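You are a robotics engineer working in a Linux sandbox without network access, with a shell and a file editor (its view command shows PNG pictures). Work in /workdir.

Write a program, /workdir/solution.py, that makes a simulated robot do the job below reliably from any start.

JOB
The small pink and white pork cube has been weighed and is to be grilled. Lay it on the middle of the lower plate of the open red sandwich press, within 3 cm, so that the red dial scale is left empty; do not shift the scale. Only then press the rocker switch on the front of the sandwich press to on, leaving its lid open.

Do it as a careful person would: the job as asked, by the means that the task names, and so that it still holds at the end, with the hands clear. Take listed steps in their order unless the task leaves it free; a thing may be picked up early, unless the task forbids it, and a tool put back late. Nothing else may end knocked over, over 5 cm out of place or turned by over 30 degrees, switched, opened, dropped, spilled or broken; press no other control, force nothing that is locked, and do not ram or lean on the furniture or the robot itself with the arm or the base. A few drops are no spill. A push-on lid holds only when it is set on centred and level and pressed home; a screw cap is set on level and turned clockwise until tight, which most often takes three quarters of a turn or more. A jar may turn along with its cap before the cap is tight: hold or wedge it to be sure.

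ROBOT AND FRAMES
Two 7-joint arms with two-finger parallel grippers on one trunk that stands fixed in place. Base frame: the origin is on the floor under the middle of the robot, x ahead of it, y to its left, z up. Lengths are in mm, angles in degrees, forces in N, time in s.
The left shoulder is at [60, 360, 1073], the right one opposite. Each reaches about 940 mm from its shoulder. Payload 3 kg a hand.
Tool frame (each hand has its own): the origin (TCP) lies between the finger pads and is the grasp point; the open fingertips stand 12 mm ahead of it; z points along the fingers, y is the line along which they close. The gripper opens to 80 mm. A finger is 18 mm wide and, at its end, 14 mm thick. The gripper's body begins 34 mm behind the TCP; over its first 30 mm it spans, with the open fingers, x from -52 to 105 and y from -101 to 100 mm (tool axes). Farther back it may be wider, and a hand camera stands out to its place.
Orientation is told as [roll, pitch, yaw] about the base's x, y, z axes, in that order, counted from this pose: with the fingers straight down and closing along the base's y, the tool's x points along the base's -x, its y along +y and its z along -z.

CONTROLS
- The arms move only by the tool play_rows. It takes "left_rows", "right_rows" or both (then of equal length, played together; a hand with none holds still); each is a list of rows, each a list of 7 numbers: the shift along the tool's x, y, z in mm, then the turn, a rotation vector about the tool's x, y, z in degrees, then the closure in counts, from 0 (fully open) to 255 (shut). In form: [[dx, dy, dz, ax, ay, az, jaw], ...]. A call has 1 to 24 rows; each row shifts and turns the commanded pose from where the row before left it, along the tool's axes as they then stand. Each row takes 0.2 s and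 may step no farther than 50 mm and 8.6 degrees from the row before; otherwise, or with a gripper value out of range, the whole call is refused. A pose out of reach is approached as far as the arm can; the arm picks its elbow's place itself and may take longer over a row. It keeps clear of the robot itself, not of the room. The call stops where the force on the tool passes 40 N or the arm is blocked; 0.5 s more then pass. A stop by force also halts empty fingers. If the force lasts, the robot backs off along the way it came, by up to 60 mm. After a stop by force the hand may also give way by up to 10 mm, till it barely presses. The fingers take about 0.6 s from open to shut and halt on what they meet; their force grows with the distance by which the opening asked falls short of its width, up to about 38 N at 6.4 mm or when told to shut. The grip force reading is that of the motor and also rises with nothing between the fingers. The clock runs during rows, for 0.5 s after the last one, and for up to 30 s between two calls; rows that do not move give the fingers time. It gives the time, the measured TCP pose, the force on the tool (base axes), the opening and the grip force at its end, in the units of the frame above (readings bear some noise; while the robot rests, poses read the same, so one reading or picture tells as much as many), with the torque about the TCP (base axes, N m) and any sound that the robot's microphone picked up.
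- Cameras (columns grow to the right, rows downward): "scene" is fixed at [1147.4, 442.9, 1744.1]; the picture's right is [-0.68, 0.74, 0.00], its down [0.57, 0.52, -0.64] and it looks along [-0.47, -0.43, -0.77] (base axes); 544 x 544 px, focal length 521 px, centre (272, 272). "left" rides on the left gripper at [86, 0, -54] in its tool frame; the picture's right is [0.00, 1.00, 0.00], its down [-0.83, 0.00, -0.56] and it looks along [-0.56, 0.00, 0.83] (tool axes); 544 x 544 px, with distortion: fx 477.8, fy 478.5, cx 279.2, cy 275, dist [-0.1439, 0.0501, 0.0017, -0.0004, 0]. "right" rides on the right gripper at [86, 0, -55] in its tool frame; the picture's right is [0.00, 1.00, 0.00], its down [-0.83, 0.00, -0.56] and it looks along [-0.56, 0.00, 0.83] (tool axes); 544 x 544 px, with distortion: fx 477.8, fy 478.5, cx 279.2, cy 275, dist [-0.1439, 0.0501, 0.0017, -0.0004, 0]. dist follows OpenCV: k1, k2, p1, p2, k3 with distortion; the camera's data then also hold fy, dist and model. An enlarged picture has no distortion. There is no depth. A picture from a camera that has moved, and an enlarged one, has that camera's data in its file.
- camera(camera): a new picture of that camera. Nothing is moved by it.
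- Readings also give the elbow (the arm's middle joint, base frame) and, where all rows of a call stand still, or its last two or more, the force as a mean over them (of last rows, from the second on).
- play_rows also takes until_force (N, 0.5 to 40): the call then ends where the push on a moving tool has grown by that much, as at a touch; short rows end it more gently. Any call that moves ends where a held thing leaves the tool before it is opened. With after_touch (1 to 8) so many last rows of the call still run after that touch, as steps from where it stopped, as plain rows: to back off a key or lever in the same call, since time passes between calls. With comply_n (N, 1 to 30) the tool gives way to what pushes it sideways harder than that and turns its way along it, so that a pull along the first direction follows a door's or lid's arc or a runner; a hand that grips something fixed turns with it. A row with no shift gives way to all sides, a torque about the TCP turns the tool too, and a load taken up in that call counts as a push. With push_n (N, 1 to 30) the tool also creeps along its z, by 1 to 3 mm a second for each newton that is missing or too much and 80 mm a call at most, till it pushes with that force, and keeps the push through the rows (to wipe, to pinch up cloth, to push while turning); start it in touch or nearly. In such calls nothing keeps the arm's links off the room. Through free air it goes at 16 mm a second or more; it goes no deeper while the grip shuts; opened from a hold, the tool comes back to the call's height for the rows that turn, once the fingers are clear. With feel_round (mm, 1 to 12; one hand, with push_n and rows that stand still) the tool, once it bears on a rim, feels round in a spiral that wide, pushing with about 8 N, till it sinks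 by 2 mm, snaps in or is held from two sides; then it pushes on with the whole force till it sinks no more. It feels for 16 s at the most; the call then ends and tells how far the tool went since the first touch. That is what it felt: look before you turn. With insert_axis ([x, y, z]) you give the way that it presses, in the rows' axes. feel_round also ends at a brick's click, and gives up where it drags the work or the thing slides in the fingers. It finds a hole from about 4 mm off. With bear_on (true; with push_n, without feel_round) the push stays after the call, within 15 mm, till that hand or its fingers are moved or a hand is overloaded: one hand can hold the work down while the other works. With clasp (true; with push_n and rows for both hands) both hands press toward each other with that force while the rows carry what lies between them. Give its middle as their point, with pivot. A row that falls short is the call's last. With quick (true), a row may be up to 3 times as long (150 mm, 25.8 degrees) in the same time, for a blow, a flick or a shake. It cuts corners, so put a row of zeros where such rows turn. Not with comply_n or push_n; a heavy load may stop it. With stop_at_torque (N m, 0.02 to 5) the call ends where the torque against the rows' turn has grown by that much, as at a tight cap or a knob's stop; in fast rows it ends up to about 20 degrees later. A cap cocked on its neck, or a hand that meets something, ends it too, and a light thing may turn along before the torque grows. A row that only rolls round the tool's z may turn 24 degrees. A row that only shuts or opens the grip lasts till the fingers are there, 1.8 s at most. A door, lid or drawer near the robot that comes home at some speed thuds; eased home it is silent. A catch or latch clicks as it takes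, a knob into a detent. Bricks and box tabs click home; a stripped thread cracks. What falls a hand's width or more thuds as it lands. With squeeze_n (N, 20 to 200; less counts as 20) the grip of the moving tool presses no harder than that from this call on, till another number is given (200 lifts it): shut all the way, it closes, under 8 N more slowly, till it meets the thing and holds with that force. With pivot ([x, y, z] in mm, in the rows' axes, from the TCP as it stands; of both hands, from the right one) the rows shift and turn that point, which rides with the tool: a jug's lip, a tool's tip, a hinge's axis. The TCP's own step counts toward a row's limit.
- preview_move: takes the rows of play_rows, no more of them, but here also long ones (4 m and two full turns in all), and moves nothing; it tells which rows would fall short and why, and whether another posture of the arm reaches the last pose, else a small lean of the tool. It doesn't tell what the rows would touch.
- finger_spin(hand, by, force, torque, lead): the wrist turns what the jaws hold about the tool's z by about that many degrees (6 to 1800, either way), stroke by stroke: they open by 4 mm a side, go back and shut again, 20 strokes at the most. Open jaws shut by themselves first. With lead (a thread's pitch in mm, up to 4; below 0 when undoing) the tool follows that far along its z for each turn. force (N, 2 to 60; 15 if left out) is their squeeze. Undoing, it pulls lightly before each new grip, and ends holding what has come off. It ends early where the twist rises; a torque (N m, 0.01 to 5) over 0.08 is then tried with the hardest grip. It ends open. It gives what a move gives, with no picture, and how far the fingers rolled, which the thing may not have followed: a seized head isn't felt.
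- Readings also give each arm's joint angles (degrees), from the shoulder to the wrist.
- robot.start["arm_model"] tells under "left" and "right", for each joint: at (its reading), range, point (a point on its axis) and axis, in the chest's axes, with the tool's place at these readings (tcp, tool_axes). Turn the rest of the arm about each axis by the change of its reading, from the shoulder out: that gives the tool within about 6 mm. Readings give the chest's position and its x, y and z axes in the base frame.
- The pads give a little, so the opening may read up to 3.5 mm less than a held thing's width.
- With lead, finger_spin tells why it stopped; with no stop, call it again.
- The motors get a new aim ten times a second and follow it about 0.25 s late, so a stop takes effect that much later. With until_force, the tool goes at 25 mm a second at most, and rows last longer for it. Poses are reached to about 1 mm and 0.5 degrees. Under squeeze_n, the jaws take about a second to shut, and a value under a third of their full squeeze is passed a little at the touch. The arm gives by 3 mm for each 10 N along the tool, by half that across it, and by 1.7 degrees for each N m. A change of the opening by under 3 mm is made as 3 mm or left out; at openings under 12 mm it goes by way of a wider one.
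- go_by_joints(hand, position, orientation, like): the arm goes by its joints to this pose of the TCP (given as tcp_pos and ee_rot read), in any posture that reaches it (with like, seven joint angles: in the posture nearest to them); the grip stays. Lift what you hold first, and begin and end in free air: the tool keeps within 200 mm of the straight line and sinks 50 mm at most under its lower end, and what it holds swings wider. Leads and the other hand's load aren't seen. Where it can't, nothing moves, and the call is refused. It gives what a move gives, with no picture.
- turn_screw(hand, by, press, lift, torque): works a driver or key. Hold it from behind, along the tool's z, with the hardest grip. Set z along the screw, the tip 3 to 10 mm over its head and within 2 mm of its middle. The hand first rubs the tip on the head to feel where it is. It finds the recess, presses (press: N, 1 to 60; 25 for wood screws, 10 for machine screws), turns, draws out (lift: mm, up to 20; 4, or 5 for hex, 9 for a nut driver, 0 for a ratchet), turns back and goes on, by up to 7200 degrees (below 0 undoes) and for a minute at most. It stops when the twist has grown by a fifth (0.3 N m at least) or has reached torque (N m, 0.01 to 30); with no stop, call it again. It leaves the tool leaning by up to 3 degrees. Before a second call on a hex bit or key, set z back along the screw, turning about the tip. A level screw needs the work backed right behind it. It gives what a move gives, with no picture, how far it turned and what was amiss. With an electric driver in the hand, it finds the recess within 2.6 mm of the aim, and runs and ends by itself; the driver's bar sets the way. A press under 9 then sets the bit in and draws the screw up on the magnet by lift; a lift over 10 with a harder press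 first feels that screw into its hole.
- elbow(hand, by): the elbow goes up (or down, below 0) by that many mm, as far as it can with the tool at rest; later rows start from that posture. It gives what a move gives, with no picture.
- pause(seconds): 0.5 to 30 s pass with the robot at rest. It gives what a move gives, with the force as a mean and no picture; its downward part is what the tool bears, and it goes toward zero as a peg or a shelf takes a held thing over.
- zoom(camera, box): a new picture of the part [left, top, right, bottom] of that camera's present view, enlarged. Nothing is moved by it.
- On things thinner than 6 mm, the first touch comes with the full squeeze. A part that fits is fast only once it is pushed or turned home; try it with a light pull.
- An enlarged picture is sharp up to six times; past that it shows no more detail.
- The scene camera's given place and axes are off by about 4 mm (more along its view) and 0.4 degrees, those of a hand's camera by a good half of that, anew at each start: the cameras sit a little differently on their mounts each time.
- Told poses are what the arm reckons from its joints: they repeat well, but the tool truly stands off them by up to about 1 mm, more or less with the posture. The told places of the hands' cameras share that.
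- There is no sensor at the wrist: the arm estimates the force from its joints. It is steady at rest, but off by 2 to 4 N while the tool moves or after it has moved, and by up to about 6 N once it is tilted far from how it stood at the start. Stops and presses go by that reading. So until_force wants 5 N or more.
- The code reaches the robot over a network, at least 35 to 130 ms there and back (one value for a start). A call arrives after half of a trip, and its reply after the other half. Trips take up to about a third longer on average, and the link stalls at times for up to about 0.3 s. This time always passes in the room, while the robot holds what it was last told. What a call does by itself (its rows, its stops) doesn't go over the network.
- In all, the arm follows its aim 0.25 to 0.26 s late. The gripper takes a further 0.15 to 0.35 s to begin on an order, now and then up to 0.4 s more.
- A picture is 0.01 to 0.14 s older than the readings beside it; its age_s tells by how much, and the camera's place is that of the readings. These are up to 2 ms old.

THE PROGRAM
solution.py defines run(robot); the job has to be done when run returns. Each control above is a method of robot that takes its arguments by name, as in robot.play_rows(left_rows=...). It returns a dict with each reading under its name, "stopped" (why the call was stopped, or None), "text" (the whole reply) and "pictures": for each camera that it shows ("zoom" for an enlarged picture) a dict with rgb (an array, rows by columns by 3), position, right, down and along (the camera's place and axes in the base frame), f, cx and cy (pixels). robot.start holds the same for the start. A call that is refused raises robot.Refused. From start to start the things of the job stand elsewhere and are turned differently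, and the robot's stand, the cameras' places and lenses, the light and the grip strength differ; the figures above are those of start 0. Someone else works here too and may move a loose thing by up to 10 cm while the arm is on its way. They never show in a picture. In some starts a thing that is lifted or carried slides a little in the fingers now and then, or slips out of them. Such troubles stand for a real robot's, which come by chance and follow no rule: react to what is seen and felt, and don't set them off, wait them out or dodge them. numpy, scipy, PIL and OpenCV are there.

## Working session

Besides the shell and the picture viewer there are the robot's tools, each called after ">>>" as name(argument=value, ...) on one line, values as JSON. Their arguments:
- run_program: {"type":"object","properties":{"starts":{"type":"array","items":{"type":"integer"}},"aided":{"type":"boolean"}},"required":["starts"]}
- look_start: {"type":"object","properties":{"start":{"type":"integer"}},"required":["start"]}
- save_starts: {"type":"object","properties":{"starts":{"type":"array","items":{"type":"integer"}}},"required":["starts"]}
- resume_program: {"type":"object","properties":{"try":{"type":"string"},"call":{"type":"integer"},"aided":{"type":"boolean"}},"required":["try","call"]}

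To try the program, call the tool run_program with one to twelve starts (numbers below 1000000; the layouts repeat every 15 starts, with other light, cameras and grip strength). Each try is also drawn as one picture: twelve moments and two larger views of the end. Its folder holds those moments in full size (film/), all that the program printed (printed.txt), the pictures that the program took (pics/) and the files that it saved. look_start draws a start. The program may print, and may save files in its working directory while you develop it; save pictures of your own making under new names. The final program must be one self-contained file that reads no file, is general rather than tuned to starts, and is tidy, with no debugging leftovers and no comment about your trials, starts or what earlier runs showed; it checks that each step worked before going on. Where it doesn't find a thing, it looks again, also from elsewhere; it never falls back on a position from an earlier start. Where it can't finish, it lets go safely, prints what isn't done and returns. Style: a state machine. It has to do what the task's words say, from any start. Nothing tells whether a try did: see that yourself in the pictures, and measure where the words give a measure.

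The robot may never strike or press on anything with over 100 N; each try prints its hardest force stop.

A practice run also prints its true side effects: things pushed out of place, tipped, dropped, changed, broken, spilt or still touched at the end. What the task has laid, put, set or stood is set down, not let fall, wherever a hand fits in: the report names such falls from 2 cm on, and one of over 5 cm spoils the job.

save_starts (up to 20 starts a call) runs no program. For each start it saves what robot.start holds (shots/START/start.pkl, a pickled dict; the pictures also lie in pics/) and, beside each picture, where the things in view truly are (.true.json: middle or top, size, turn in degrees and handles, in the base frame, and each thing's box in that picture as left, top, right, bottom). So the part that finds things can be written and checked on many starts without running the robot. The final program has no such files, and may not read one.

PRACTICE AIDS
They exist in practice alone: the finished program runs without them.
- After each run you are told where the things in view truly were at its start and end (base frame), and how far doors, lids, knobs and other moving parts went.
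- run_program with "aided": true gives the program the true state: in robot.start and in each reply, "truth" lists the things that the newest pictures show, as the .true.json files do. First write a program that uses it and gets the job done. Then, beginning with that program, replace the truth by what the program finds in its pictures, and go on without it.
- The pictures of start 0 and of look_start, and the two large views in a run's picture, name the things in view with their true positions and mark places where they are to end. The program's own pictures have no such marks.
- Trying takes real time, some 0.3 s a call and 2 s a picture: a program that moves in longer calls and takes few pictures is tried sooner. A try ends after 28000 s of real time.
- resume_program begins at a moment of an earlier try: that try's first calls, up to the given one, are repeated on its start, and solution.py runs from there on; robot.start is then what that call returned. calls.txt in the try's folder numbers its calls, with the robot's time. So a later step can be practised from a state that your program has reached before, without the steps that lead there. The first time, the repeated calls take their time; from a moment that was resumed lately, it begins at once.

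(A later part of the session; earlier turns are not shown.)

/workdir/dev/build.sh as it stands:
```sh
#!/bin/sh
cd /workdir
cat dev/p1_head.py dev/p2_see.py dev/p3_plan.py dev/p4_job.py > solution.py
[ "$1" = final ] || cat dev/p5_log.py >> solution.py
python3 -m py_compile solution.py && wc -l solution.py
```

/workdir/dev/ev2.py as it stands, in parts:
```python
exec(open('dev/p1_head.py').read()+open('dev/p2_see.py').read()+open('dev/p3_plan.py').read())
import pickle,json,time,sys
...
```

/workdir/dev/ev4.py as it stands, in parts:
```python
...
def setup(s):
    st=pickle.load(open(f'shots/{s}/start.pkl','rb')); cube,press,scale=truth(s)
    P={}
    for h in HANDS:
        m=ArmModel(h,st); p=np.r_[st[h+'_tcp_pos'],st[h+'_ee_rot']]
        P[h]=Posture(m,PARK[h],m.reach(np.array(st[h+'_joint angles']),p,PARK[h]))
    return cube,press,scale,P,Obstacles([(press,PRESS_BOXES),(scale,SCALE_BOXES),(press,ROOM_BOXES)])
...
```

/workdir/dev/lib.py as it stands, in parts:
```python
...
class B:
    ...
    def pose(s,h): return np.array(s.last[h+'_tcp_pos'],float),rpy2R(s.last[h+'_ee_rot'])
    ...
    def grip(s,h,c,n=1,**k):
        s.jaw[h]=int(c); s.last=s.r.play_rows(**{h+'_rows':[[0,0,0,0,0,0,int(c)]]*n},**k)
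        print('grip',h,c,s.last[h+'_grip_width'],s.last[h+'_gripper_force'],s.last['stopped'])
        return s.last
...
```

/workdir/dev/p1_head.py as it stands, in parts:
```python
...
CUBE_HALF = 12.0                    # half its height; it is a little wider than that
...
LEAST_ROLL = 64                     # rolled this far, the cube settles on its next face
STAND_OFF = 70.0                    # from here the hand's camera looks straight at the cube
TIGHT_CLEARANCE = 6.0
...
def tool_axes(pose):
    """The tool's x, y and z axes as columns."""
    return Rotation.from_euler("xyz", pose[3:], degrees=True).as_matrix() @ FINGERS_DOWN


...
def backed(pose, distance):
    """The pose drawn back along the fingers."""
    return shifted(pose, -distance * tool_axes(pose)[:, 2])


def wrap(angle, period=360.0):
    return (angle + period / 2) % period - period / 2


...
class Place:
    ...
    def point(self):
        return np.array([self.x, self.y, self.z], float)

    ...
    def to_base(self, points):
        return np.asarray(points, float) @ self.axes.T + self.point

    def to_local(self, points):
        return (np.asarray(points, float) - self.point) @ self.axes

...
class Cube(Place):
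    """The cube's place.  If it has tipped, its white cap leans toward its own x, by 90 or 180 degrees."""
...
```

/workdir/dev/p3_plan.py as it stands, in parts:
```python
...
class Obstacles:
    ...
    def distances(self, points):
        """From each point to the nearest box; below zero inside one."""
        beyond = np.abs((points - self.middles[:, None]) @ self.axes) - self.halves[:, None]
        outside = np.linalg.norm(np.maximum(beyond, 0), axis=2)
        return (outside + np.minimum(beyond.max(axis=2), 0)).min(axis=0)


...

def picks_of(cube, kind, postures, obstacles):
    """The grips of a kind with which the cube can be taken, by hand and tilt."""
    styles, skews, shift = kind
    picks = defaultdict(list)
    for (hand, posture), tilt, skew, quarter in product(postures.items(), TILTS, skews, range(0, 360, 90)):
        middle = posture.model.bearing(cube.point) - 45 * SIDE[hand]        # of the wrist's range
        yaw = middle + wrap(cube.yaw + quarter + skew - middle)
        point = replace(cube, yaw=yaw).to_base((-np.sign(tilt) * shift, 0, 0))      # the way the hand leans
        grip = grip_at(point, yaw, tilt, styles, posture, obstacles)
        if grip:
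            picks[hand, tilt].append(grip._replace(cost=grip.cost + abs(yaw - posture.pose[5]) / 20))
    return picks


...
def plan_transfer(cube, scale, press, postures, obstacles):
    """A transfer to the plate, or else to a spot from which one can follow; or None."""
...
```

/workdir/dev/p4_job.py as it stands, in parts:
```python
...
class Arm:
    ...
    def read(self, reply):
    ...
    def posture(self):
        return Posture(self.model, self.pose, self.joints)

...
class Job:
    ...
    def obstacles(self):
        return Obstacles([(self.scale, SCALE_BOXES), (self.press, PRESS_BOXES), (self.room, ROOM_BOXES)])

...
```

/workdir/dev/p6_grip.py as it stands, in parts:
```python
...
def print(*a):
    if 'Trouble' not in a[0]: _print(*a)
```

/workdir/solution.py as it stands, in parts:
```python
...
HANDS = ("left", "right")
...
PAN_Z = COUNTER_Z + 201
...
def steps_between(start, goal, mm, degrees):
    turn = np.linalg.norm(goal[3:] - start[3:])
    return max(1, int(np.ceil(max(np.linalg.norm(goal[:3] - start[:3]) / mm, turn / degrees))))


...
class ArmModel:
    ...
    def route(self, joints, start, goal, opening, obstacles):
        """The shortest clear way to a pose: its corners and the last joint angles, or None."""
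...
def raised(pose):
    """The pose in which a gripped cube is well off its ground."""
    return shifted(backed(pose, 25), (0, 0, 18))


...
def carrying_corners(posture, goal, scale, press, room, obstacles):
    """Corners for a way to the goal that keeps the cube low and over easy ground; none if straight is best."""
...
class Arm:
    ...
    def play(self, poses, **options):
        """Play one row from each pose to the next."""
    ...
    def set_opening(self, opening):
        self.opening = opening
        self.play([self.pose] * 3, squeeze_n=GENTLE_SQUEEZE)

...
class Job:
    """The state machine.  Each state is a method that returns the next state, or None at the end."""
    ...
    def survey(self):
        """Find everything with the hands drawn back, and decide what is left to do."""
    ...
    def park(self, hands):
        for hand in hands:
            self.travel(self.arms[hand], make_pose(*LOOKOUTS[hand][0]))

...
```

```bash
cd /workdir; cat dev/o0.txt dev/o1.txt | sort -k2,2 -s | tr -d '.' | tr -s ' '
```

```text
0 front [-144 -123] [141 225] y4 l180 l56 t28 s0 shift0 -> [-45 30 58] 16s
0 front [-134 7] [252 294] y22 l180 l56 t28 s-22 shift0 -> [-200 40 0] 5s
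2 front [-138 -37] [-331 58] y-39 l0 l56 t-10 s40 shift8 -> [-200 -50 0] 4s
2 front [-134 -53] [-314 60] y4 l90 l56 t-10 s0 shift0 -> [-45 30 58] 1s
4 front [-132 -29] [-141 242] y11 l180 r56 t28 s-10 shift8 -> [-200 -50 0] 4s
4 front [-132 -58] [-132 213] y-13 l180 r56 t28 s20 shift8 -> [-200 -50 0] 4s
6 front [-144 -90] [ 155 -130] y-31 l0 l56 t10 s22 shift0 -> [-200 -50 0] 2s
6 front [-135 -149] [120 -81] y-26 l90 l56 t-48 s20 shift8 -> [ -70 -108 58] 6s
8 front [-135 10] [-307 164] y-16 l90 l56 t28 s10 shift8 -> [-200 40 0] 4s
8 front [-136 -80] [-243 102] y41 l90 r56 t28 s-40 shift8 -> [-200 -50 0] 4s
10 front [-139 -125] [-84 128] y-4 l180 l56 t-48 s-10 shift8 -> [ -70 -108 58] 4s
10 front [-132 -4] [-117 244] y13 l90 l56 t20 s-10 shift8 -> [-200 40 0] 4s
12 front [-139 -31] [ 135 -221] y-40 l180 l56 t28 s30 shift8 -> [-200 -50 0] 7s
12 front [-144 -91] [ 120 -162] y-20 l0 l56 t-40 s22 shift0 -> [-200 -50 0] 3s
14 front [-138 -145] [ 82 135] y41 l0 l56 t-40 s-22 shift0 -> [ -70 -108 58] 6s
14 front [-145 -126] [ 98 148] y44 l90 l56 t-20 s-22 shift0 -> [-200 -50 0] 6s
1 front [-131 5] [309 48] y4 l90 l56 t-30 s-10 shift8 -> [-200 40 0] 9s
1 front [-147 -114] [192 20] y36 l0 l56 t-30 s30 shift8 -> [-200 -50 0] 26s
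3 front [-137 -73] [-257 15] y36 l90 l56 t-10 s-40 shift8 -> [-200 -50 0] 7s
3 front [-133 14] [-343 22] y6 l0 l56 t20 s-10 shift8 -> [-200 40 0] 6s
5 front [-134 -80] [233 157] y18 l180 l56 t28 s-20 shift8 -> [-200 -50 0] 8s
5 front [-138 -110] [208 140] y2 l90 l56 t10 s0 shift0 -> [-45 30 58] 10s
7 front [-143 -101] [-148 184] y-28 l0 l56 t10 s22 shift0 -> [-200 -50 0] 4s
7 front [-133 34] [-152 319] y25 l90 l56 t-10 s-22 shift0 -> [-200 40 0] 4s
9 front [-131 -70] [ 70 279] y6 l180 l56 t28 s-10 shift8 -> [-200 -50 0] 7s
9 front [-135 31] [ 66 380] y16 l0 l52 t10 s-22 shift0 -> [-200 40 0] 4s
11 front [-133 19] [-331 171] y12 l90 r56 t28 s-20 shift8 -> [-200 40 0] 7s
11 front [-131 -83] [-233 143] y-2 l180 l56 t28 s0 shift8 -> [-200 -50 0] 8s
13 front [-139 -116] [ -83 -151] y3 l0 l46 t-48 s-20 shift8 -> [-200 -50 0] 5s
13 front [-137 -63] [-103 -200] y20 l90 l56 t-20 s-22 shift0 -> [-200 -50 0] 4s
0 scale [ -14 -271] [98 33] y-17 l0 None 2s
0 scale [-117 -325] [-7 84] y14 l90 None 2s
2 scale [-185 -276] [-104 -29] y40 l90 None 2s
2 scale [-112 -269] [-97 44] y3 l90 None 2s
4 scale [-152 -238] [-102 35] y-41 l0 None 2s
4 scale [-148 -232] [-101 42] y-14 l0 None 2s
6 scale [ -51 -178] [ 32 -91] y26 l180 None 2s
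6 scale [-162 -249] [101 21] y-44 l90 None 2s
8 scale [ -69 -212] [-100 61] y23 l180 None 2s
8 scale [-155 -290] [-102 -55] y-30 l90 None 2s
10 scale [-213 -286] [-101 -49] y16 l180 r56 t36 s-10 shift8 -> [-153 -287 201] 14s
10 scale [-114 -179] [-43 84] y-22 l0 None 3s
12 scale [ -91 -185] [ 40 -91] y-2 l90 None 4s
12 scale [-185 -267] [102 17] y36 l180 None 4s
14 scale [ -18 -165] [100 15] y14 l90 None 3s
14 scale [-122 -274] [-36 80] y4 l90 None 3s
1 scale [-267 -245] [27 86] y-36 l180 l56 t-56 s40 shift8 -> [-200 -50 0] 6s
1 scale [-254 -213] [62 84] y38 l90 l56 t36 s-40 shift8 -> [-200 -50 0] 7s
3 scale [-206 -236] [-96 -60] y-12 l90 None 4s
3 scale [-170 -228] [-103 -24] y21 l90 None 4s
5 scale [-239 -292] [ 8 86] y21 l0 l56 t36 s-20 shift8 -> [-172 -304 201] 6s
5 scale [-195 -254] [65 81] y14 l0 None 3s
7 scale [-112 -293] [-97 -4] y-19 l180 None 5s
7 scale [-111 -258] [-100 31] y-14 l90 None 4s
9 scale [-165 -268] [36 81] y-13 l180 None 3s
9 scale [-274 -262] [-73 87] y27 l90 None 2s
11 scale [-280 -269] [-98 -54] y24 l90 None 4s
11 scale [-215 -246] [-101 15] y-11 l180 None 4s
13 scale [-272 -281] [ 99 -41] y21 l90 l56 t-56 s-20 shift8 -> [-218 -273 201] 6s
13 scale [-174 -189] [-25 -95] y23 l180 None 3s
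0 side [-112 -171] [120 171] y-33 l180 None 487s
2 side [ -37 -164] [-188 136] y1 l90 None 2s
4 side [ -59 -171] [-32 125] y-38 l180 None 2s
6 side [ -46 -171] [ 31 -100] y-42 l90 None 2s
8 side [ -88 -170] [-145 76] y40 l0 None 2s
10 side [ -23 -166] [ 39 127] y9 l90 None 2s
12 side [ -21 -168] [ -21 -130] y-21 l90 None 3s
14 side [ -88 -168] [76 80] y-6 l90 None 3s
1 side [ -53 -168] [176 -87] y20 l90 None 4s
3 side [ -36 -172] [-154 112] y-39 l90 None 4s
5 side [ -57 -169] [222 41] y-21 l0 None 4s
7 side [ -54 -168] [-53 126] y-20 l90 None 4s
9 side [ -68 -168] [133 181] y6 l0 None 4s
11 side [ -39 -166] [-126 207] y-9 l0 None 4s
13 side [ -45 -169] [-152 -69] y-29 l90 None 4s
```

```bash
cd /workdir; sh dev/build.sh
```

```text
1147 solution.py
```

>>> resume_program(try="runs/020_start3", call=25, aided=true)

```text
start 3: the program ran to its end; ended at 385 s after 86 calls; force stops 0; side effects: pork cube tipped; picture: runs/021_start3/film.png
truly, at the start (base frame, mm): pork cube middle [746.0, -190.0, 1093.0], turned -178.0 degrees; second sandwich press plate top [889.0, 140.0, 938.0], turned -90.0 degrees; sandwich press switch middle [769.0, 30.0, 908.0], turned to -7.0 degrees (shut -7.0, open 7.0); dial scale middle [743.0, -190.0, 962.0], turned -88.0 degrees; scale pan middle [746.0, -190.0, 1080.0], slid to 0.2 (shut -3.0, open 24.0); right cake case door middle [838.0, 520.0, 1060.0], slid to 0.0 (shut 0.0, open 240.0)
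truly, at the end (base frame, mm): pork cube middle [758.0, 84.0, 894.0], turned -153.0 degrees; second sandwich press plate top [889.0, 140.0, 938.0], turned -90.0 degrees; sandwich press switch middle [769.0, 30.0, 908.0], turned to -7.0 degrees (shut -7.0, open 7.0); dial scale middle [743.0, -190.0, 962.0], turned -88.0 degrees; scale pan middle [746.0, -190.0, 1081.0], slid to 0.0 (shut -3.0, open 24.0)
truly, parts that move: sandwich press switch turns from -7 (shut) to 7 (open) degrees: -7 at the start, -7 to -7 on the way, -7 at the end; scale pan slides from -3 (shut) to 24 (open) mm: 0.2 at the start, 0 to 0.2 on the way, 0 at the end; right cake case door slides from 0 (shut) to 240 (open) mm: 0 at the start, 0 to 0 on the way, 0 at the end; radio volume knob turns from 0 (shut) to 270 (open) degrees: 0 at the start, 0 to 0 on the way, 0 at the end; radio tuning knob turns from 0 (shut) to 270 (open) degrees: 0 at the start, 0 to 0 on the way, 0 at the end; battery drawer slides from 0 (shut) to 370 (open) mm: 0 at the start, 0 to 0 on the way, 0 at the end; game drawer slides from 0 (shut) to 370 (open) mm: 0 at the start, 0 to 0 on the way, 0 at the end; sandwich press plate turns from 0 (shut) to 100 (open) degrees: 100 at the start, 100 to 100 on the way, 100 at the end
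Trouble in 'aim_at_cube': the cube isn't where it was.
Trouble in 'aim_at_cube': the cube isn't where it was.
Trouble in 'aim_at_cube': the cube isn't where it was.
Trouble in 'survey': the scale, the press or the cube can't be seen.
Trouble in 'survey': the scale, the press or the cube can't be seen.
Trouble in 'survey': the scale, the press or the cube can't be seen.
Trouble in 'survey': the scale, the press or the cube can't be seen.
Not done: the cube isn't seen on the middle of the plate.
Not done: the press isn't switched on.
```

```bash
cd /workdir; grep -v "^   t=" runs/021_start3/log.txt | head -50 | cut -c1-200; python3 - <<'E'
from PIL import Image, ImageDraw
import glob,os
fs=[f for f in sorted(glob.glob('runs/021_start3/pics/*.png')) if not os.path.basename(f).startswith('000') and 'scene' not in f]
print([os.path.basename(f) for f in fs])
fs=fs[-60:][:]
E
```

```text
   look 1 left
   look 2 right
      cube (759 86 880 28 90) 0.97
      cube (650 279 880 -4 0) 0.46
      cube (735 -382 880 124 90) 0.60
      cube (763 88 880 20 90) 0.98
      cube (763 88 880 21 90) 0.98
      cube (758 -375 880 191 90) 0.48
      cube (660 -464 880 8 0) 0.49
      cube (654 -391 880 10 0) 0.51
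survey sc(751 -189 880 273) pr(891 141 880 -0) cu(763 88 880 21 90)
approach_cube ('left', '(755 88 897 0 10 -179)', '(698 88 897 0 10 -23)')
   look 3 left
      cube (759 84 880 16 180) 0.63
aim_at_cube cu(763 88 880 21 90)
recover w=56.2
   look 4 left
   look 5 right
      cube (758 86 880 25 90) 0.96
      cube (649 279 880 -4 0) 0.46
      cube (735 -381 880 124 90) 0.59
      cube (642 -389 880 97 90) 0.49
      cube (763 88 880 17 90) 0.96
      cube (661 -464 880 8 0) 0.56
      cube (758 -375 880 13 0) 0.55
      cube (763 88 880 20 90) 0.97
survey sc(751 -190 880 272) pr(891 141 880 0) cu(758 86 880 25 90)
approach_cube ('left', '(758 86 897 0 10 -177)', '(691 91 897 0 10 -23)')
   look 6 left
      cube (759 83 880 17 180) 0.65
aim_at_cube cu(758 86 880 25 90)
recover w=56.2
   look 7 left
   look 8 right
      cube (758 86 880 28 90) 0.96
      cube (649 278 880 -4 0) 0.46
      cube (736 -382 880 123 90) 0.62
      cube (759 86 880 25 90) 0.97
      cube (642 -389 880 98 90) 0.48
      cube (763 88 880 17 90) 0.97
      cube (661 -464 880 8 0) 0.51
      cube (758 -375 880 191 90) 0.48
      cube (765 90 880 71 90) 0.94
survey sc(750 -189 880 273) pr(891 141 880 -0) cu(758 86 880 28 90)
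approach_cube ('left', '(750 87 897 0 10 -182)', '(699 87 897 0 10 -23)')
   look 9 left
      cube (760 83 880 20 180) 0.58
aim_at_cube cu(758 86 880 28 90)
recover w=56.2
   look 10 left
['036_left.png', '037_right.png', '043_left.png', '048_left.png', '049_right.png', '055_left.png', '060_left.png', '061_right.png', '066_left.png', '071_left.png', '072_right.png', '075_left.png', '079_right.png', '083_left.png', '087_right.png', '091_left.png', '092_right.png', '094_left.png', '098_right.png', '102_left.png', '106_right.png', '110_left.png', '111_right.png', '113_left.png', '117_right.png', '120_left.png', '124_right.png', '128_left.png', '129_right.png', '131_left.png', '135_right.png', '138_left.png', '142_right.png']
```

```bash
cd /workdir; python3 - <<'E'
from PIL import Image
a=Image.open('runs/021_start3/pics/043_left.png').convert('RGB'); b=Image.open('runs/021_start3/pics/055_left.png').convert('RGB'); c=Image.open('runs/021_start3/pics/036_left.png').convert('RGB')
im=Image.new('RGB',(1500,500)); im.paste(a.resize((500,500)),(0,0)); im.paste(b.crop((192,192,372,372)).resize((500,500),Image.BICUBIC),(500,0)); im.paste(c.resize((500,500)),(1000,0)); im.save('dev/v.jpg',quality=90)
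E
```

```text
(no output)
```

View /workdir/dev/v.jpg

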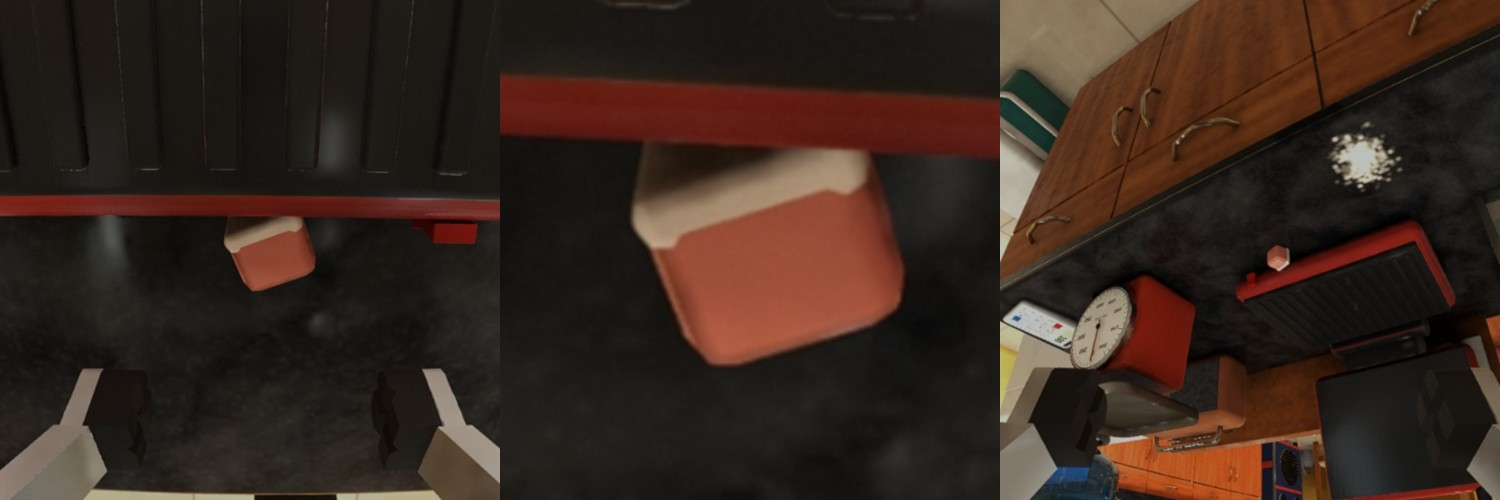

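```bash
cd /workdir; python3 - <<'E'
def sub(f,a,b):
    s=open(f).read(); assert s.count(a)==1,(f,a); open(f,'w').write(s.replace(a,b))
sub('dev/p1_head.py',
"""STAND_OFF = 70.0 ""","""CAMERA_SPOT = np.array([86.0, 0.0, -54.0])          # in the tool's frame
STAND_OFF = 70.0 """)
sub('dev/p3_plan.py',
"""def picks_of(cube, kind, postures, obstacles):
""",'''def out_of_sight(cube, pick, obstacles):
    """Whether anything hides a part of the cube from the camera of a hand that stands off to pick it."""
    camera = backed(pick, STAND_OFF)[:3] + tool_axes(pick) @ CAMERA_SPOT
    return obstacles.distances(np.linspace(cube.middle, camera, 21)[5:]).min() < CUBE_HALF


def picks_of(cube, kind, postures, obstacles):
''')
sub('dev/p3_plan.py',
"""            picks[hand, tilt].append(grip._replace(cost=grip.cost + abs(yaw - posture.pose[5]) / 20))
""","""            cost = grip.cost + abs(yaw - posture.pose[5]) / 20 + 500 * out_of_sight(cube, grip.pose, obstacles)
            picks[hand, tilt].append(grip._replace(cost=cost))
""")
E
grep -n "def plan_transfer" -A22 dev/p3_plan.py | head -5; cat > dev/ev11.py <<'E'
exec(open('dev/ev4.py').read().split("\nif __name__")[0])
np.set_printoptions(suppress=True,precision=0,linewidth=200)
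rng=np.random.default_rng(int(sys.argv[1]))
def ext(yaw): a=np.radians(yaw); return 13*(abs(np.cos(a))+abs(np.sin(a)))
for s in range(int(sys.argv[2]),15,2):
    cube,press,scale,P,obs=setup(s)
    for gap in (0,3,12,25):
        y=rng.uniform(0,360); g=ext(y)+gap
        v=rng.uniform(-130,40); p=press.to_base([-115-g-9*(-131<v<-89),v,0])
        c=Cube(*p,press.yaw+y,rng.choice([0,90,90,180])); t0=time.time()
        T=plan_transfer(c,scale,press,P,obs)
        sh=T and np.linalg.norm(T.pick[:2]-c.point[:2])
        print(s,gap,press.to_local(p)[:2],f'y{wrap(y,90):.0f} l{c.lean}',T and f"{T.hand[0]}{T.opening} t{-T.pick[4]:.0f} Y{T.pick[5]:.0f} s{wrap(T.pick[5]-c.yaw,90):.0f} shift{sh:.0f} -> {press.to_local(T.spot)} {'HIDDEN' if out_of_sight(c,T.pick,obs) else ''}",f'{time.time()-t0:.0f}s',flush=True)
E
(timeout 500 python3 dev/ev11.py 1 0 > dev/o0.txt 2>&1 & timeout 500 python3 dev/ev11.py 2 1 > dev/o1.txt 2>&1; wait); cat dev/o0.txt dev/o1.txt | tr -d '.' | tr -s ' ' | grep -c . ;  cat dev/o0.txt dev/o1.txt | tr -d '.' | tr -s ' ' | grep "HIDDEN\|None\|Error"
```

```text
272:def plan_transfer(cube, scale, press, postures, obstacles):
273-    """A transfer to the plate, or else to a spot from which one can follow; or None."""
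274-    goal = press.to_base(WORK_SPOT if cube.lean else PLATE_MIDDLE)
275-    spots = [goal, *press.to_base(RELAY_ON_PLATE), *scale.to_base(RELAY_ON_PAN), *press.to_base(RELAY_ON_COUNTER)]
276-
60
13 3 [-145 -127] y41 l90 None 4s
```

```bash
cd /workdir; sh dev/build.sh; cat dev/p6_tip.py
```

```text
1155 solution.py


# DEV TEST: after the first lay-down on the middle, roll the cube over on purpose and let the job right it
_survey = Job.survey
_tips = [0]
def survey(self):
    nxt = _survey(self)
    seed = int(abs(self.robot.start['left_tcp_pos'][0]) * 10)
    if self.cube_placed and _tips[0] == 0:
        _tips[0] = 1
        rng = np.random.default_rng(seed)
        want = rng.choice(['side', 'side', 'side', 'down'])
        angle = rng.uniform(0, 2 * np.pi)
        print('TEST tipping', want, round(np.degrees(angle)))
        global awkwardness, WORK_SPOT
        keep, spot = awkwardness, WORK_SPOT
        for step in range(2):
            if want == 'side' or step == 0:
                awkwardness = lambda cap: 9 if round(cap[2]) else (1 - cap[0] * np.cos(angle) - cap[1] * np.sin(angle) if want == 'side' else 1 - cap[0])
            else:
                awkwardness = lambda cap: {1: 9, 0: 5, -1: 0}[round(cap[2])]
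            cube = replace(self.cube, lean=self.cube.lean or 1e-6)
            self.transfer = plan_transfer(cube, self.scale, self.press, self.postures(), self.obstacles())
            self.work_with(self.transfer.hand, self.transfer.opening)
            self.travel(self.arm, backed(self.transfer.pick, STAND_OFF))
            self.aim_at_cube(); self.grasp(); self.carry(); self.set_down(); nxt = _survey(self)
            print('TEST now', _f(self.cube))
        awkwardness = keep; self.tipped_lays = 0
    return nxt
Job.survey = survey
```

>>> resume_program(try="runs/020_start3", call=25, aided=true)

```text
start 3: the program ran to its end; ended at 348 s after 133 calls; force stops 0; side effects: none; picture: runs/022_start3/film.png
truly, at the start (base frame, mm): pork cube middle [746.0, -190.0, 1093.0], turned -178.0 degrees; second sandwich press plate top [889.0, 140.0, 938.0], turned -90.0 degrees; sandwich press switch middle [769.0, 30.0, 908.0], turned to -7.0 degrees (shut -7.0, open 7.0); dial scale middle [743.0, -190.0, 962.0], turned -88.0 degrees; scale pan middle [746.0, -190.0, 1080.0], slid to 0.2 (shut -3.0, open 24.0); right cake case door middle [838.0, 520.0, 1060.0], slid to 0.0 (shut 0.0, open 240.0)
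truly, at the end (base frame, mm): pork cube middle [887.0, 143.0, 950.0], turned -105.0 degrees; second sandwich press plate top [889.0, 140.0, 938.0], turned -90.0 degrees; sandwich press switch middle [769.0, 30.0, 907.0], turned to 7.0 degrees (shut -7.0, open 7.0); dial scale middle [743.0, -190.0, 962.0], turned -88.0 degrees; scale pan middle [746.0, -190.0, 1081.0], slid to 0.0 (shut -3.0, open 24.0)
truly, parts that move: sandwich press switch turns from -7 (shut) to 7 (open) degrees: -7 at the start, -7 to 7 on the way, 7 at the end; scale pan slides from -3 (shut) to 24 (open) mm: 0.2 at the start, 0 to 0.2 on the way, 0 at the end; right cake case door slides from 0 (shut) to 240 (open) mm: 0 at the start, 0 to 0 on the way, 0 at the end; game drawer slides from 0 (shut) to 370 (open) mm: 0 at the start, 0 to 0 on the way, 0 at the end; sandwich press plate turns from 0 (shut) to 100 (open) degrees: 100 at the start, 100 to 100 on the way, 100 at the end; receipt drawer slides from 0 (shut) to 370 (open) mm: 0 at the start, 0 to 0 on the way, 0 at the end; battery drawer slides from 0 (shut) to 370 (open) mm: 0 at the start, 0 to 0 on the way, 0 at the end
Trouble in 'carry': the left arm was stopped: stopped in row 4 (left hand): the held thing left the tool; the commanded pose is now the measured one.
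Trouble in 'set_down': the left arm was stopped: stopped in row 5 (left hand): the held thing left the tool; the commanded pose is now the measured one.
Done: the cube lies on the middle of the plate and the press is on.
```

```bash
cd /workdir; cat > dev/p6_drop.py <<'E'


# DEV TEST: let go at a random point of the first carry, past the pan
_carry = Job.carry
_dropped = [False]
def carry(self):
    arm, goal = self.arm, raised(self.transfer.place)
    if _dropped[0] or goal[2] > PAN_Z or arm.pose[2] < PAN_Z:
        return _carry(self)
    _dropped[0] = True
    rng = np.random.default_rng(int(abs(self.robot.start['left_tcp_pos'][0]) * 10))
    corners = carrying_corners(arm.posture, goal, self.scale, self.press, self.room, self.obstacles())
    corners = corners + [goal] if corners else arm.model.route(arm.joints, arm.pose, goal, arm.width, self.obstacles())[0]
    poses = [arm.pose]
    for c in corners:
        if steps_between(poses[-1], c, 4, 2) > 1:
            poses += list(np.linspace(poses[-1], c, steps_between(poses[-1], c, 20, 6) + 1)[1:])
    P = np.array(poses)[:, :3]
    ok = np.flatnonzero((np.abs(self.scale.to_local(P)[:, :2]) > (90, 75)).any(axis=1) & (np.abs(self.press.to_local(P)[:, :2]) > (90, 120)).any(axis=1))
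    k = int(rng.choice(ok)); print('TEST drop at', np.round(self.press.to_local(P[k])), np.round(self.scale.to_local(P[k]))[:2], len(ok), len(P))
    first = max(k - 6, 0)
    for a in range(0, first, 24): arm.play(poses[a:min(a + 24, first) + 1])
    rows = []; seq = poses[first:k + 3]
    for i, (a, b) in enumerate(zip(seq, seq[1:])):
        T = tool_axes(a).T
        rows.append([*(T @ (b - a)[:3]).tolist(), *Rotation.from_matrix(T @ tool_axes(b)).as_rotvec(degrees=True).tolist(), 255 if first + i < k - 1 else 110])
    arm.read(self.robot.play_rows(**{arm.hand + '_rows': rows}))
    arm.set_opening(56)
    self.park(HANDS)
    for t in self.robot.camera(camera='scene').get('truth', []) and []: pass
    nxt = self.survey()
    print('TEST landed', np.round(self.press.to_local(self.cube.point)), np.round(self.scale.to_local(self.cube.point))[:2], self.cube.lean)
    return nxt
Job.carry = carry
E
sed -i "/robot.camera(camera='scene')/d" dev/p6_drop.py; sh dev/build.sh; cat dev/p6_drop.py >> solution.py
```

```text
1155 solution.py
```

>>> run_program(starts=[15,16,17,19,20,21,22,23], aided=true)

```text
start 15: the program ran to its end; ended at 119 s after 55 calls; force stops 0; side effects: none; picture: runs/023_start15/film.png
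truly, at the start (base frame, mm): pork cube middle [844.0, -229.0, 1093.0], turned -36.0 degrees; second sandwich press plate top [889.0, 140.0, 938.0], turned -90.0 degrees; sandwich press switch middle [769.0, 30.0, 908.0], turned to -7.0 degrees (shut -7.0, open 7.0); dial scale middle [846.0, -231.0, 962.0], turned 54.0 degrees; scale pan middle [844.0, -229.0, 1080.0], slid to 0.2 (shut -3.0, open 24.0)
truly, at the end (base frame, mm): pork cube middle [886.0, 140.0, 950.0], turned -15.0 degrees; second sandwich press plate top [889.0, 140.0, 938.0], turned -90.0 degrees; sandwich press switch middle [769.0, 30.0, 907.0], turned to 7.0 degrees (shut -7.0, open 7.0); dial scale middle [846.0, -231.0, 962.0], turned 54.0 degrees
truly, parts that move: sandwich press switch turns from -7 (shut) to 7 (open) degrees: -7 at the start, -7 to 7 on the way, 7 at the end; scale pan slides from -3 (shut) to 24 (open) mm: 0.2 at the start, 0 to 0.2 on the way, 0 at the end; radio volume knob turns from 0 (shut) to 270 (open) degrees: 0 at the start, 0 to 0 on the way, 0 at the end; radio tuning knob turns from 0 (shut) to 270 (open) degrees: 0 at the start, 0 to 0 on the way, 0 at the end; sandwich press plate turns from 0 (shut) to 100 (open) degrees: 100 at the start, 100 to 100 on the way, 100 at the end; battery drawer slides from 0 (shut) to 370 (open) mm: 0 at the start, 0 to 0 on the way, 0 at the end; game drawer slides from 0 (shut) to 370 (open) mm: 0 at the start, 0 to 0 on the way, 0 at the end; receipt drawer slides from 0 (shut) to 370 (open) mm: 0 at the start, 0 to 0 on the way, 0 at the end
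TEST drop at [-135. -162.  116.] [112. 192.] 24 29
TEST landed [-136. -162.    0.] [118. 190.] 0
Done: the cube lies on the middle of the plate and the press is on.

start 16: the program ran to its end; ended at 163 s after 73 calls; force stops 0; side effects: none; picture: runs/023_start16/film.png
truly, at the start (base frame, mm): pork cube middle [692.0, -161.0, 1093.0], turned -21.0 degrees; second sandwich press plate top [889.0, 140.0, 938.0], turned -90.0 degrees; sandwich press switch middle [769.0, 30.0, 908.0], turned to -7.0 degrees (shut -7.0, open 7.0); dial scale middle [694.0, -162.0, 962.0], turned 69.0 degrees; scale pan middle [692.0, -161.0, 1080.0], slid to 0.2 (shut -3.0, open 24.0); right cake case door middle [838.0, 520.0, 1060.0], slid to 0.0 (shut 0.0, open 240.0)
truly, at the end (base frame, mm): pork cube middle [891.0, 142.0, 950.0], turned -15.0 degrees; second sandwich press plate top [889.0, 140.0, 938.0], turned -90.0 degrees; sandwich press switch middle [769.0, 30.0, 907.0], turned to 7.0 degrees (shut -7.0, open 7.0); dial scale middle [698.0, -161.0, 962.0], turned 67.0 degrees; scale pan middle [696.0, -160.0, 1081.0], slid to 0.0 (shut -3.0, open 24.0)
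truly, parts that move: sandwich press switch turns from -7 (shut) to 7 (open) degrees: -7 at the start, -7 to 7 on the way, 7 at the end; scale pan slides from -3 (shut) to 24 (open) mm: 0.2 at the start, -0.3 to 1.1 on the way, 0 at the end; right cake case door slides from 0 (shut) to 240 (open) mm: 0 at the start, 0 to 0 on the way, 0 at the end; radio volume knob turns from 0 (shut) to 270 (open) degrees: 0 at the start, 0 to 0 on the way, 0 at the end; game drawer slides from 0 (shut) to 370 (open) mm: 0 at the start, 0 to 0 on the way, 0 at the end; radio tuning knob turns from 0 (shut) to 270 (open) degrees: 0 at the start, 0 to 0 on the way, 0 at the end; battery drawer slides from 0 (shut) to 370 (open) mm: 0 at the start, 0 to 0 on the way, 0 at the end; sandwich press plate turns from 0 (shut) to 100 (open) degrees: 100 at the start, 100 to 100 on the way, 100 at the end
TEST drop at [-155.  -60.  171.] [242.  37.] 19 27
TEST landed [-150.  -63.    0.] [241.  29.] 0
Trouble in 'grasp': the left arm was stopped: stopped in row 6 (left hand): the held thing left the tool; the commanded pose is now the measured one.
Done: the cube lies on the middle of the plate and the press is on.

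start 17: the program ran to its end; ended at 148 s after 67 calls; force stops 0; side effects: none; picture: runs/023_start17/film.png
truly, at the start (base frame, mm): pork cube middle [701.0, -183.0, 1093.0], turned -170.0 degrees; second sandwich press plate top [839.0, 190.0, 938.0], turned -90.0 degrees; sandwich press switch middle [719.0, 80.0, 908.0], turned to -7.0 degrees (shut -7.0, open 7.0); dial scale middle [699.0, -183.0, 962.0], turned -80.0 degrees; scale pan middle [701.0, -183.0, 1080.0], slid to 0.2 (shut -3.0, open 24.0); right cake case door middle [788.0, 570.0, 1060.0], slid to 0.0 (shut 0.0, open 240.0); sandwich press middle [856.0, 190.0, 914.0], turned -90.0 degrees; sandwich press plate middle [1019.0, 190.0, 1086.0], turned to 100.0 degrees (shut 0.0, open 100.0)
truly, at the end (base frame, mm): pork cube middle [839.0, 193.0, 950.0], turned -102.0 degrees; second sandwich press plate top [839.0, 190.0, 938.0], turned -90.0 degrees; sandwich press switch middle [719.0, 80.0, 907.0], turned to 7.0 degrees (shut -7.0, open 7.0); dial scale middle [699.0, -183.0, 962.0], turned -80.0 degrees; scale pan middle [701.0, -183.0, 1081.0], slid to 0.0 (shut -3.0, open 24.0)
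truly, parts that move: sandwich press switch turns from -7 (shut) to 7 (open) degrees: -7 at the start, -7 to 7 on the way, 7 at the end; scale pan slides from -3 (shut) to 24 (open) mm: 0.2 at the start, 0 to 0.3 on the way, 0 at the end; right cake case door slides from 0 (shut) to 240 (open) mm: 0 at the start, 0 to 0 on the way, 0 at the end; sandwich press plate turns from 0 (shut) to 100 (open) degrees: 100 at the start, 100 to 100 on the way, 100 at the end; radio volume knob turns from 0 (shut) to 270 (open) degrees: 0 at the start, 0 to 0 on the way, 0 at the end; radio tuning knob turns from 0 (shut) to 270 (open) degrees: 0 at the start, 0 to 0 on the way, 0 at the end; battery drawer slides from 0 (shut) to 370 (open) mm: 0 at the start, 0 to 0 on the way, 0 at the end; game drawer slides from 0 (shut) to 370 (open) mm: 0 at the start, 0 to 0 on the way, 0 at the end
TEST drop at [-148. -216.  259.] [-158.   14.] 20 29
TEST landed [-148. -191.    0.] [-180.   20.] 0
Done: the cube lies on the middle of the plate and the press is on.

start 19: the program ran to its end; ended at 109 s after 36 calls; force stops 0; side effects: pork cube tipped; pork cube was dropped, not set down; picture: runs/023_start19/film.png
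truly, at the start (base frame, mm): pork cube middle [826.0, -110.0, 1093.0], turned -106.0 degrees; second sandwich press plate top [889.0, 190.0, 938.0], turned -90.0 degrees; sandwich press switch middle [769.0, 80.0, 908.0], turned to -7.0 degrees (shut -7.0, open 7.0); dial scale middle [825.0, -112.0, 962.0], turned -16.0 degrees; right cake case door middle [838.0, 570.0, 1060.0], slid to 0.0 (shut 0.0, open 240.0); scale pan middle [826.0, -110.0, 1080.0], slid to 0.2 (shut -3.0, open 24.0)
truly, at the end (base frame, mm): pork cube middle [835.0, 16.0, 894.0], turned 92.0 degrees; second sandwich press plate top [889.0, 190.0, 938.0], turned -90.0 degrees; sandwich press switch middle [769.0, 80.0, 908.0], turned to -7.0 degrees (shut -7.0, open 7.0); dial scale middle [825.0, -112.0, 962.0], turned -16.0 degrees
truly, parts that move: sandwich press switch turns from -7 (shut) to 7 (open) degrees: -7 at the start, -7 to -7 on the way, -7 at the end; right cake case door slides from 0 (shut) to 240 (open) mm: 0 at the start, 0 to 0 on the way, 0 at the end; scale pan slides from -3 (shut) to 24 (open) mm: 0.2 at the start, 0 to 0.2 on the way, 0 at the end; sandwich press plate turns from 0 (shut) to 100 (open) degrees: 100 at the start, 100 to 100 on the way, 100 at the end; radio volume knob turns from 0 (shut) to 270 (open) degrees: 0 at the start, 0 to 0 on the way, 0 at the end; radio tuning knob turns from 0 (shut) to 270 (open) degrees: 0 at the start, 0 to 0 on the way, 0 at the end; battery drawer slides from 0 (shut) to 370 (open) mm: 0 at the start, 0 to 0 on the way, 0 at the end; game drawer slides from 0 (shut) to 370 (open) mm: 0 at the start, 0 to 0 on the way, 0 at the end
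TEST drop at [ -45. -133.  263.] [-29. 163.] 5 21
TEST landed [ -53. -178.    0.] [-25. 119.] 90
Trouble in 'approach_cube': no hand can take the cube from where it lies.
Trouble in 'approach_cube': no hand can take the cube from where it lies.
Trouble in 'approach_cube': no hand can take the cube from where it lies.
Trouble in 'approach_cube': no hand can take the cube from where it lies.
Not done: the cube isn't seen on the middle of the plate.
Not done: the press isn't switched on.

start 20: the program ran to its end; ended at 347 s after 146 calls; force stops 0; side effects: pork cube tipped; picture: runs/023_start20/film.png
truly, at the start (base frame, mm): pork cube middle [657.0, -267.0, 1093.0], turned -44.0 degrees; second sandwich press plate top [839.0, 90.0, 938.0], turned -90.0 degrees; sandwich press switch middle [719.0, -20.0, 908.0], turned to -7.0 degrees (shut -7.0, open 7.0); dial scale middle [659.0, -269.0, 962.0], turned 47.0 degrees; scale pan middle [657.0, -267.0, 1080.0], slid to 0.2 (shut -3.0, open 24.0); right cake case door middle [788.0, 470.0, 1060.0], slid to 0.0 (shut 0.0, open 240.0); steamed cake middle [905.0, 400.0, 1070.0], turned -90.0 degrees; calculator middle [660.0, -470.0, 890.0], turned -80.0 degrees
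truly, at the end (base frame, mm): pork cube middle [793.0, 121.0, 952.0], turned 0.0 degrees; second sandwich press plate top [839.0, 90.0, 938.0], turned -90.0 degrees; sandwich press switch middle [719.0, -20.0, 908.0], turned to -7.0 degrees (shut -7.0, open 7.0); dial scale middle [659.0, -269.0, 962.0], turned 46.0 degrees; scale pan middle [657.0, -267.0, 1081.0], slid to 0.0 (shut -3.0, open 24.0)
truly, parts that move: sandwich press switch turns from -7 (shut) to 7 (open) degrees: -7 at the start, -7 to -7 on the way, -7 at the end; scale pan slides from -3 (shut) to 24 (open) mm: 0.2 at the start, 0 to 0.3 on the way, 0 at the end; right cake case door slides from 0 (shut) to 240 (open) mm: 0 at the start, 0 to 0 on the way, 0 at the end; radio volume knob turns from 0 (shut) to 270 (open) degrees: 0 at the start, 0 to 0 on the way, 0 at the end; radio tuning knob turns from 0 (shut) to 270 (open) degrees: 0 at the start, 0 to 0 on the way, 0 at the end; battery drawer slides from 0 (shut) to 370 (open) mm: 0 at the start, 0 to 0 on the way, 0 at the end; game drawer slides from 0 (shut) to 370 (open) mm: 0 at the start, 0 to 0 on the way, 0 at the end; sandwich press plate turns from 0 (shut) to 100 (open) degrees: 100 at the start, 100 to 100 on the way, 100 at the end
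TEST drop at [-123.  -61.  116.] [257. 159.] 21 32
TEST landed [-166.  -62.    0.] [226. 191.] 180
Not done: the cube isn't seen on the middle of the plate.
Not done: the press isn't switched on.

start 21: the program ran to its end; ended at 185 s after 86 calls; force stops 0; side effects: none; picture: runs/023_start21/film.png
truly, at the start (base frame, mm): pork cube middle [777.0, -84.0, 1093.0], turned 64.0 degrees; second sandwich press plate top [839.0, 190.0, 938.0], turned -90.0 degrees; sandwich press switch middle [719.0, 80.0, 908.0], turned to -7.0 degrees (shut -7.0, open 7.0); dial scale middle [778.0, -82.0, 962.0], turned 154.0 degrees; scale pan middle [777.0, -84.0, 1080.0], slid to 0.2 (shut -3.0, open 24.0); right cake case door middle [788.0, 570.0, 1060.0], slid to 0.0 (shut 0.0, open 240.0)
truly, at the end (base frame, mm): pork cube middle [844.0, 190.0, 950.0], turned 148.0 degrees; second sandwich press plate top [839.0, 190.0, 938.0], turned -90.0 degrees; sandwich press switch middle [719.0, 80.0, 907.0], turned to 7.0 degrees (shut -7.0, open 7.0); dial scale middle [778.0, -82.0, 962.0], turned 154.0 degrees
truly, parts that move: sandwich press switch turns from -7 (shut) to 7 (open) degrees: -7 at the start, -7 to 7 on the way, 7 at the end; scale pan slides from -3 (shut) to 24 (open) mm: 0.2 at the start, 0 to 0.2 on the way, 0 at the end; right cake case door slides from 0 (shut) to 240 (open) mm: 0 at the start, 0 to 0 on the way, 0 at the end; sandwich press plate turns from 0 (shut) to 100 (open) degrees: 100 at the start, 100 to 100 on the way, 100 at the end; radio volume knob turns from 0 (shut) to 270 (open) degrees: 0 at the start, 0 to 0 on the way, 0 at the end; radio tuning knob turns from 0 (shut) to 270 (open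) degrees: 0 at the start, 0 to 0 on the way, 0 at the end; game drawer slides from 0 (shut) to 370 (open) mm: 0 at the start, 0 to 0 on the way, 0 at the end; battery drawer slides from 0 (shut) to 370 (open) mm: 0 at the start, 0 to 0 on the way, 0 at the end
TEST drop at [ -44. -127.  252.] [  39. -141.] 4 21
TEST landed [ -32. -120.   58.] [  32. -151.] 0
Trouble in 'carry': the left arm was stopped: stopped in row 4 (left hand): the held thing left the tool; the commanded pose is now the measured one.
Done: the cube lies on the middle of the plate and the press is on.

start 22: the program ran to its end; ended at 118 s after 56 calls; force stops 0; side effects: none; picture: runs/023_start22/film.png
truly, at the start (base frame, mm): pork cube middle [824.0, -159.0, 1093.0], turned -96.0 degrees; second sandwich press plate top [839.0, 140.0, 938.0], turned -90.0 degrees; sandwich press switch middle [719.0, 30.0, 908.0], turned to -7.0 degrees (shut -7.0, open 7.0); dial scale middle [824.0, -162.0, 962.0], turned -6.0 degrees; scale pan middle [824.0, -159.0, 1080.0], slid to 0.2 (shut -3.0, open 24.0)
truly, at the end (base frame, mm): pork cube middle [836.0, 143.0, 950.0], turned -106.0 degrees; second sandwich press plate top [839.0, 140.0, 938.0], turned -90.0 degrees; sandwich press switch middle [719.0, 30.0, 907.0], turned to 7.0 degrees (shut -7.0, open 7.0); dial scale middle [824.0, -162.0, 962.0], turned -6.0 degrees
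truly, parts that move: sandwich press switch turns from -7 (shut) to 7 (open) degrees: -7 at the start, -7 to 7 on the way, 7 at the end; scale pan slides from -3 (shut) to 24 (open) mm: 0.2 at the start, 0 to 0.3 on the way, 0 at the end; radio volume knob turns from 0 (shut) to 270 (open) degrees: 0 at the start, 0 to 0 on the way, 0 at the end; radio tuning knob turns from 0 (shut) to 270 (open) degrees: 0 at the start, 0 to 0 on the way, 0 at the end; sandwich press plate turns from 0 (shut) to 100 (open) degrees: 100 at the start, 100 to 100 on the way, 100 at the end; battery drawer slides from 0 (shut) to 370 (open) mm: 0 at the start, 0 to 0 on the way, 0 at the end; game drawer slides from 0 (shut) to 370 (open) mm: 0 at the start, 0 to 0 on the way, 0 at the end; right cake case door slides from 0 (shut) to 240 (open) mm: 0 at the start, 0 to 0 on the way, 0 at the end
TEST drop at [-176. -245.  246.] [-166.   40.] 22 27
TEST landed [-187. -214.    0.] [-178.   71.] 0
Done: the cube lies on the middle of the plate and the press is on.

start 23: the program ran to its end; ended at 140 s after 62 calls; force stops 0; side effects: none; picture: runs/023_start23/film.png
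truly, at the start (base frame, mm): pork cube middle [844.0, -187.0, 1093.0], turned -137.0 degrees; second sandwich press plate top [889.0, 140.0, 938.0], turned -90.0 degrees; sandwich press switch middle [769.0, 30.0, 908.0], turned to -7.0 degrees (shut -7.0, open 7.0); dial scale middle [842.0, -189.0, 962.0], turned -47.0 degrees; scale pan middle [844.0, -187.0, 1080.0], slid to 0.2 (shut -3.0, open 24.0); calculator middle [710.0, -420.0, 890.0], turned -80.0 degrees
truly, at the end (base frame, mm): pork cube middle [882.0, 136.0, 950.0], turned -106.0 degrees; second sandwich press plate top [889.0, 140.0, 938.0], turned -90.0 degrees; sandwich press switch middle [769.0, 30.0, 907.0], turned to 7.0 degrees (shut -7.0, open 7.0); dial scale middle [842.0, -189.0, 962.0], turned -47.0 degrees
truly, parts that move: sandwich press switch turns from -7 (shut) to 7 (open) degrees: -7 at the start, -7 to 7 on the way, 7 at the end; scale pan slides from -3 (shut) to 24 (open) mm: 0.2 at the start, 0 to 0.2 on the way, 0 at the end; radio volume knob turns from 0 (shut) to 270 (open) degrees: 0 at the start, 0 to 0 on the way, 0 at the end; radio tuning knob turns from 0 (shut) to 270 (open) degrees: 0 at the start, 0 to 0 on the way, 0 at the end; sandwich press plate turns from 0 (shut) to 100 (open) degrees: 100 at the start, 100 to 100 on the way, 100 at the end; battery drawer slides from 0 (shut) to 370 (open) mm: 0 at the start, 0 to 0 on the way, 0 at the end; game drawer slides from 0 (shut) to 370 (open) mm: 0 at the start, 0 to 0 on the way, 0 at the end; right cake case door slides from 0 (shut) to 240 (open) mm: 0 at the start, 0 to 0 on the way, 0 at the end
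The cube isn't seen between the fingers; aiming again.
TEST drop at [-148. -143.  116.] [-204.   49.] 22 25
TEST landed [-144. -138.    0.] [-205.   54.] 0
Done: the cube lies on the middle of the plate and the press is on.
```

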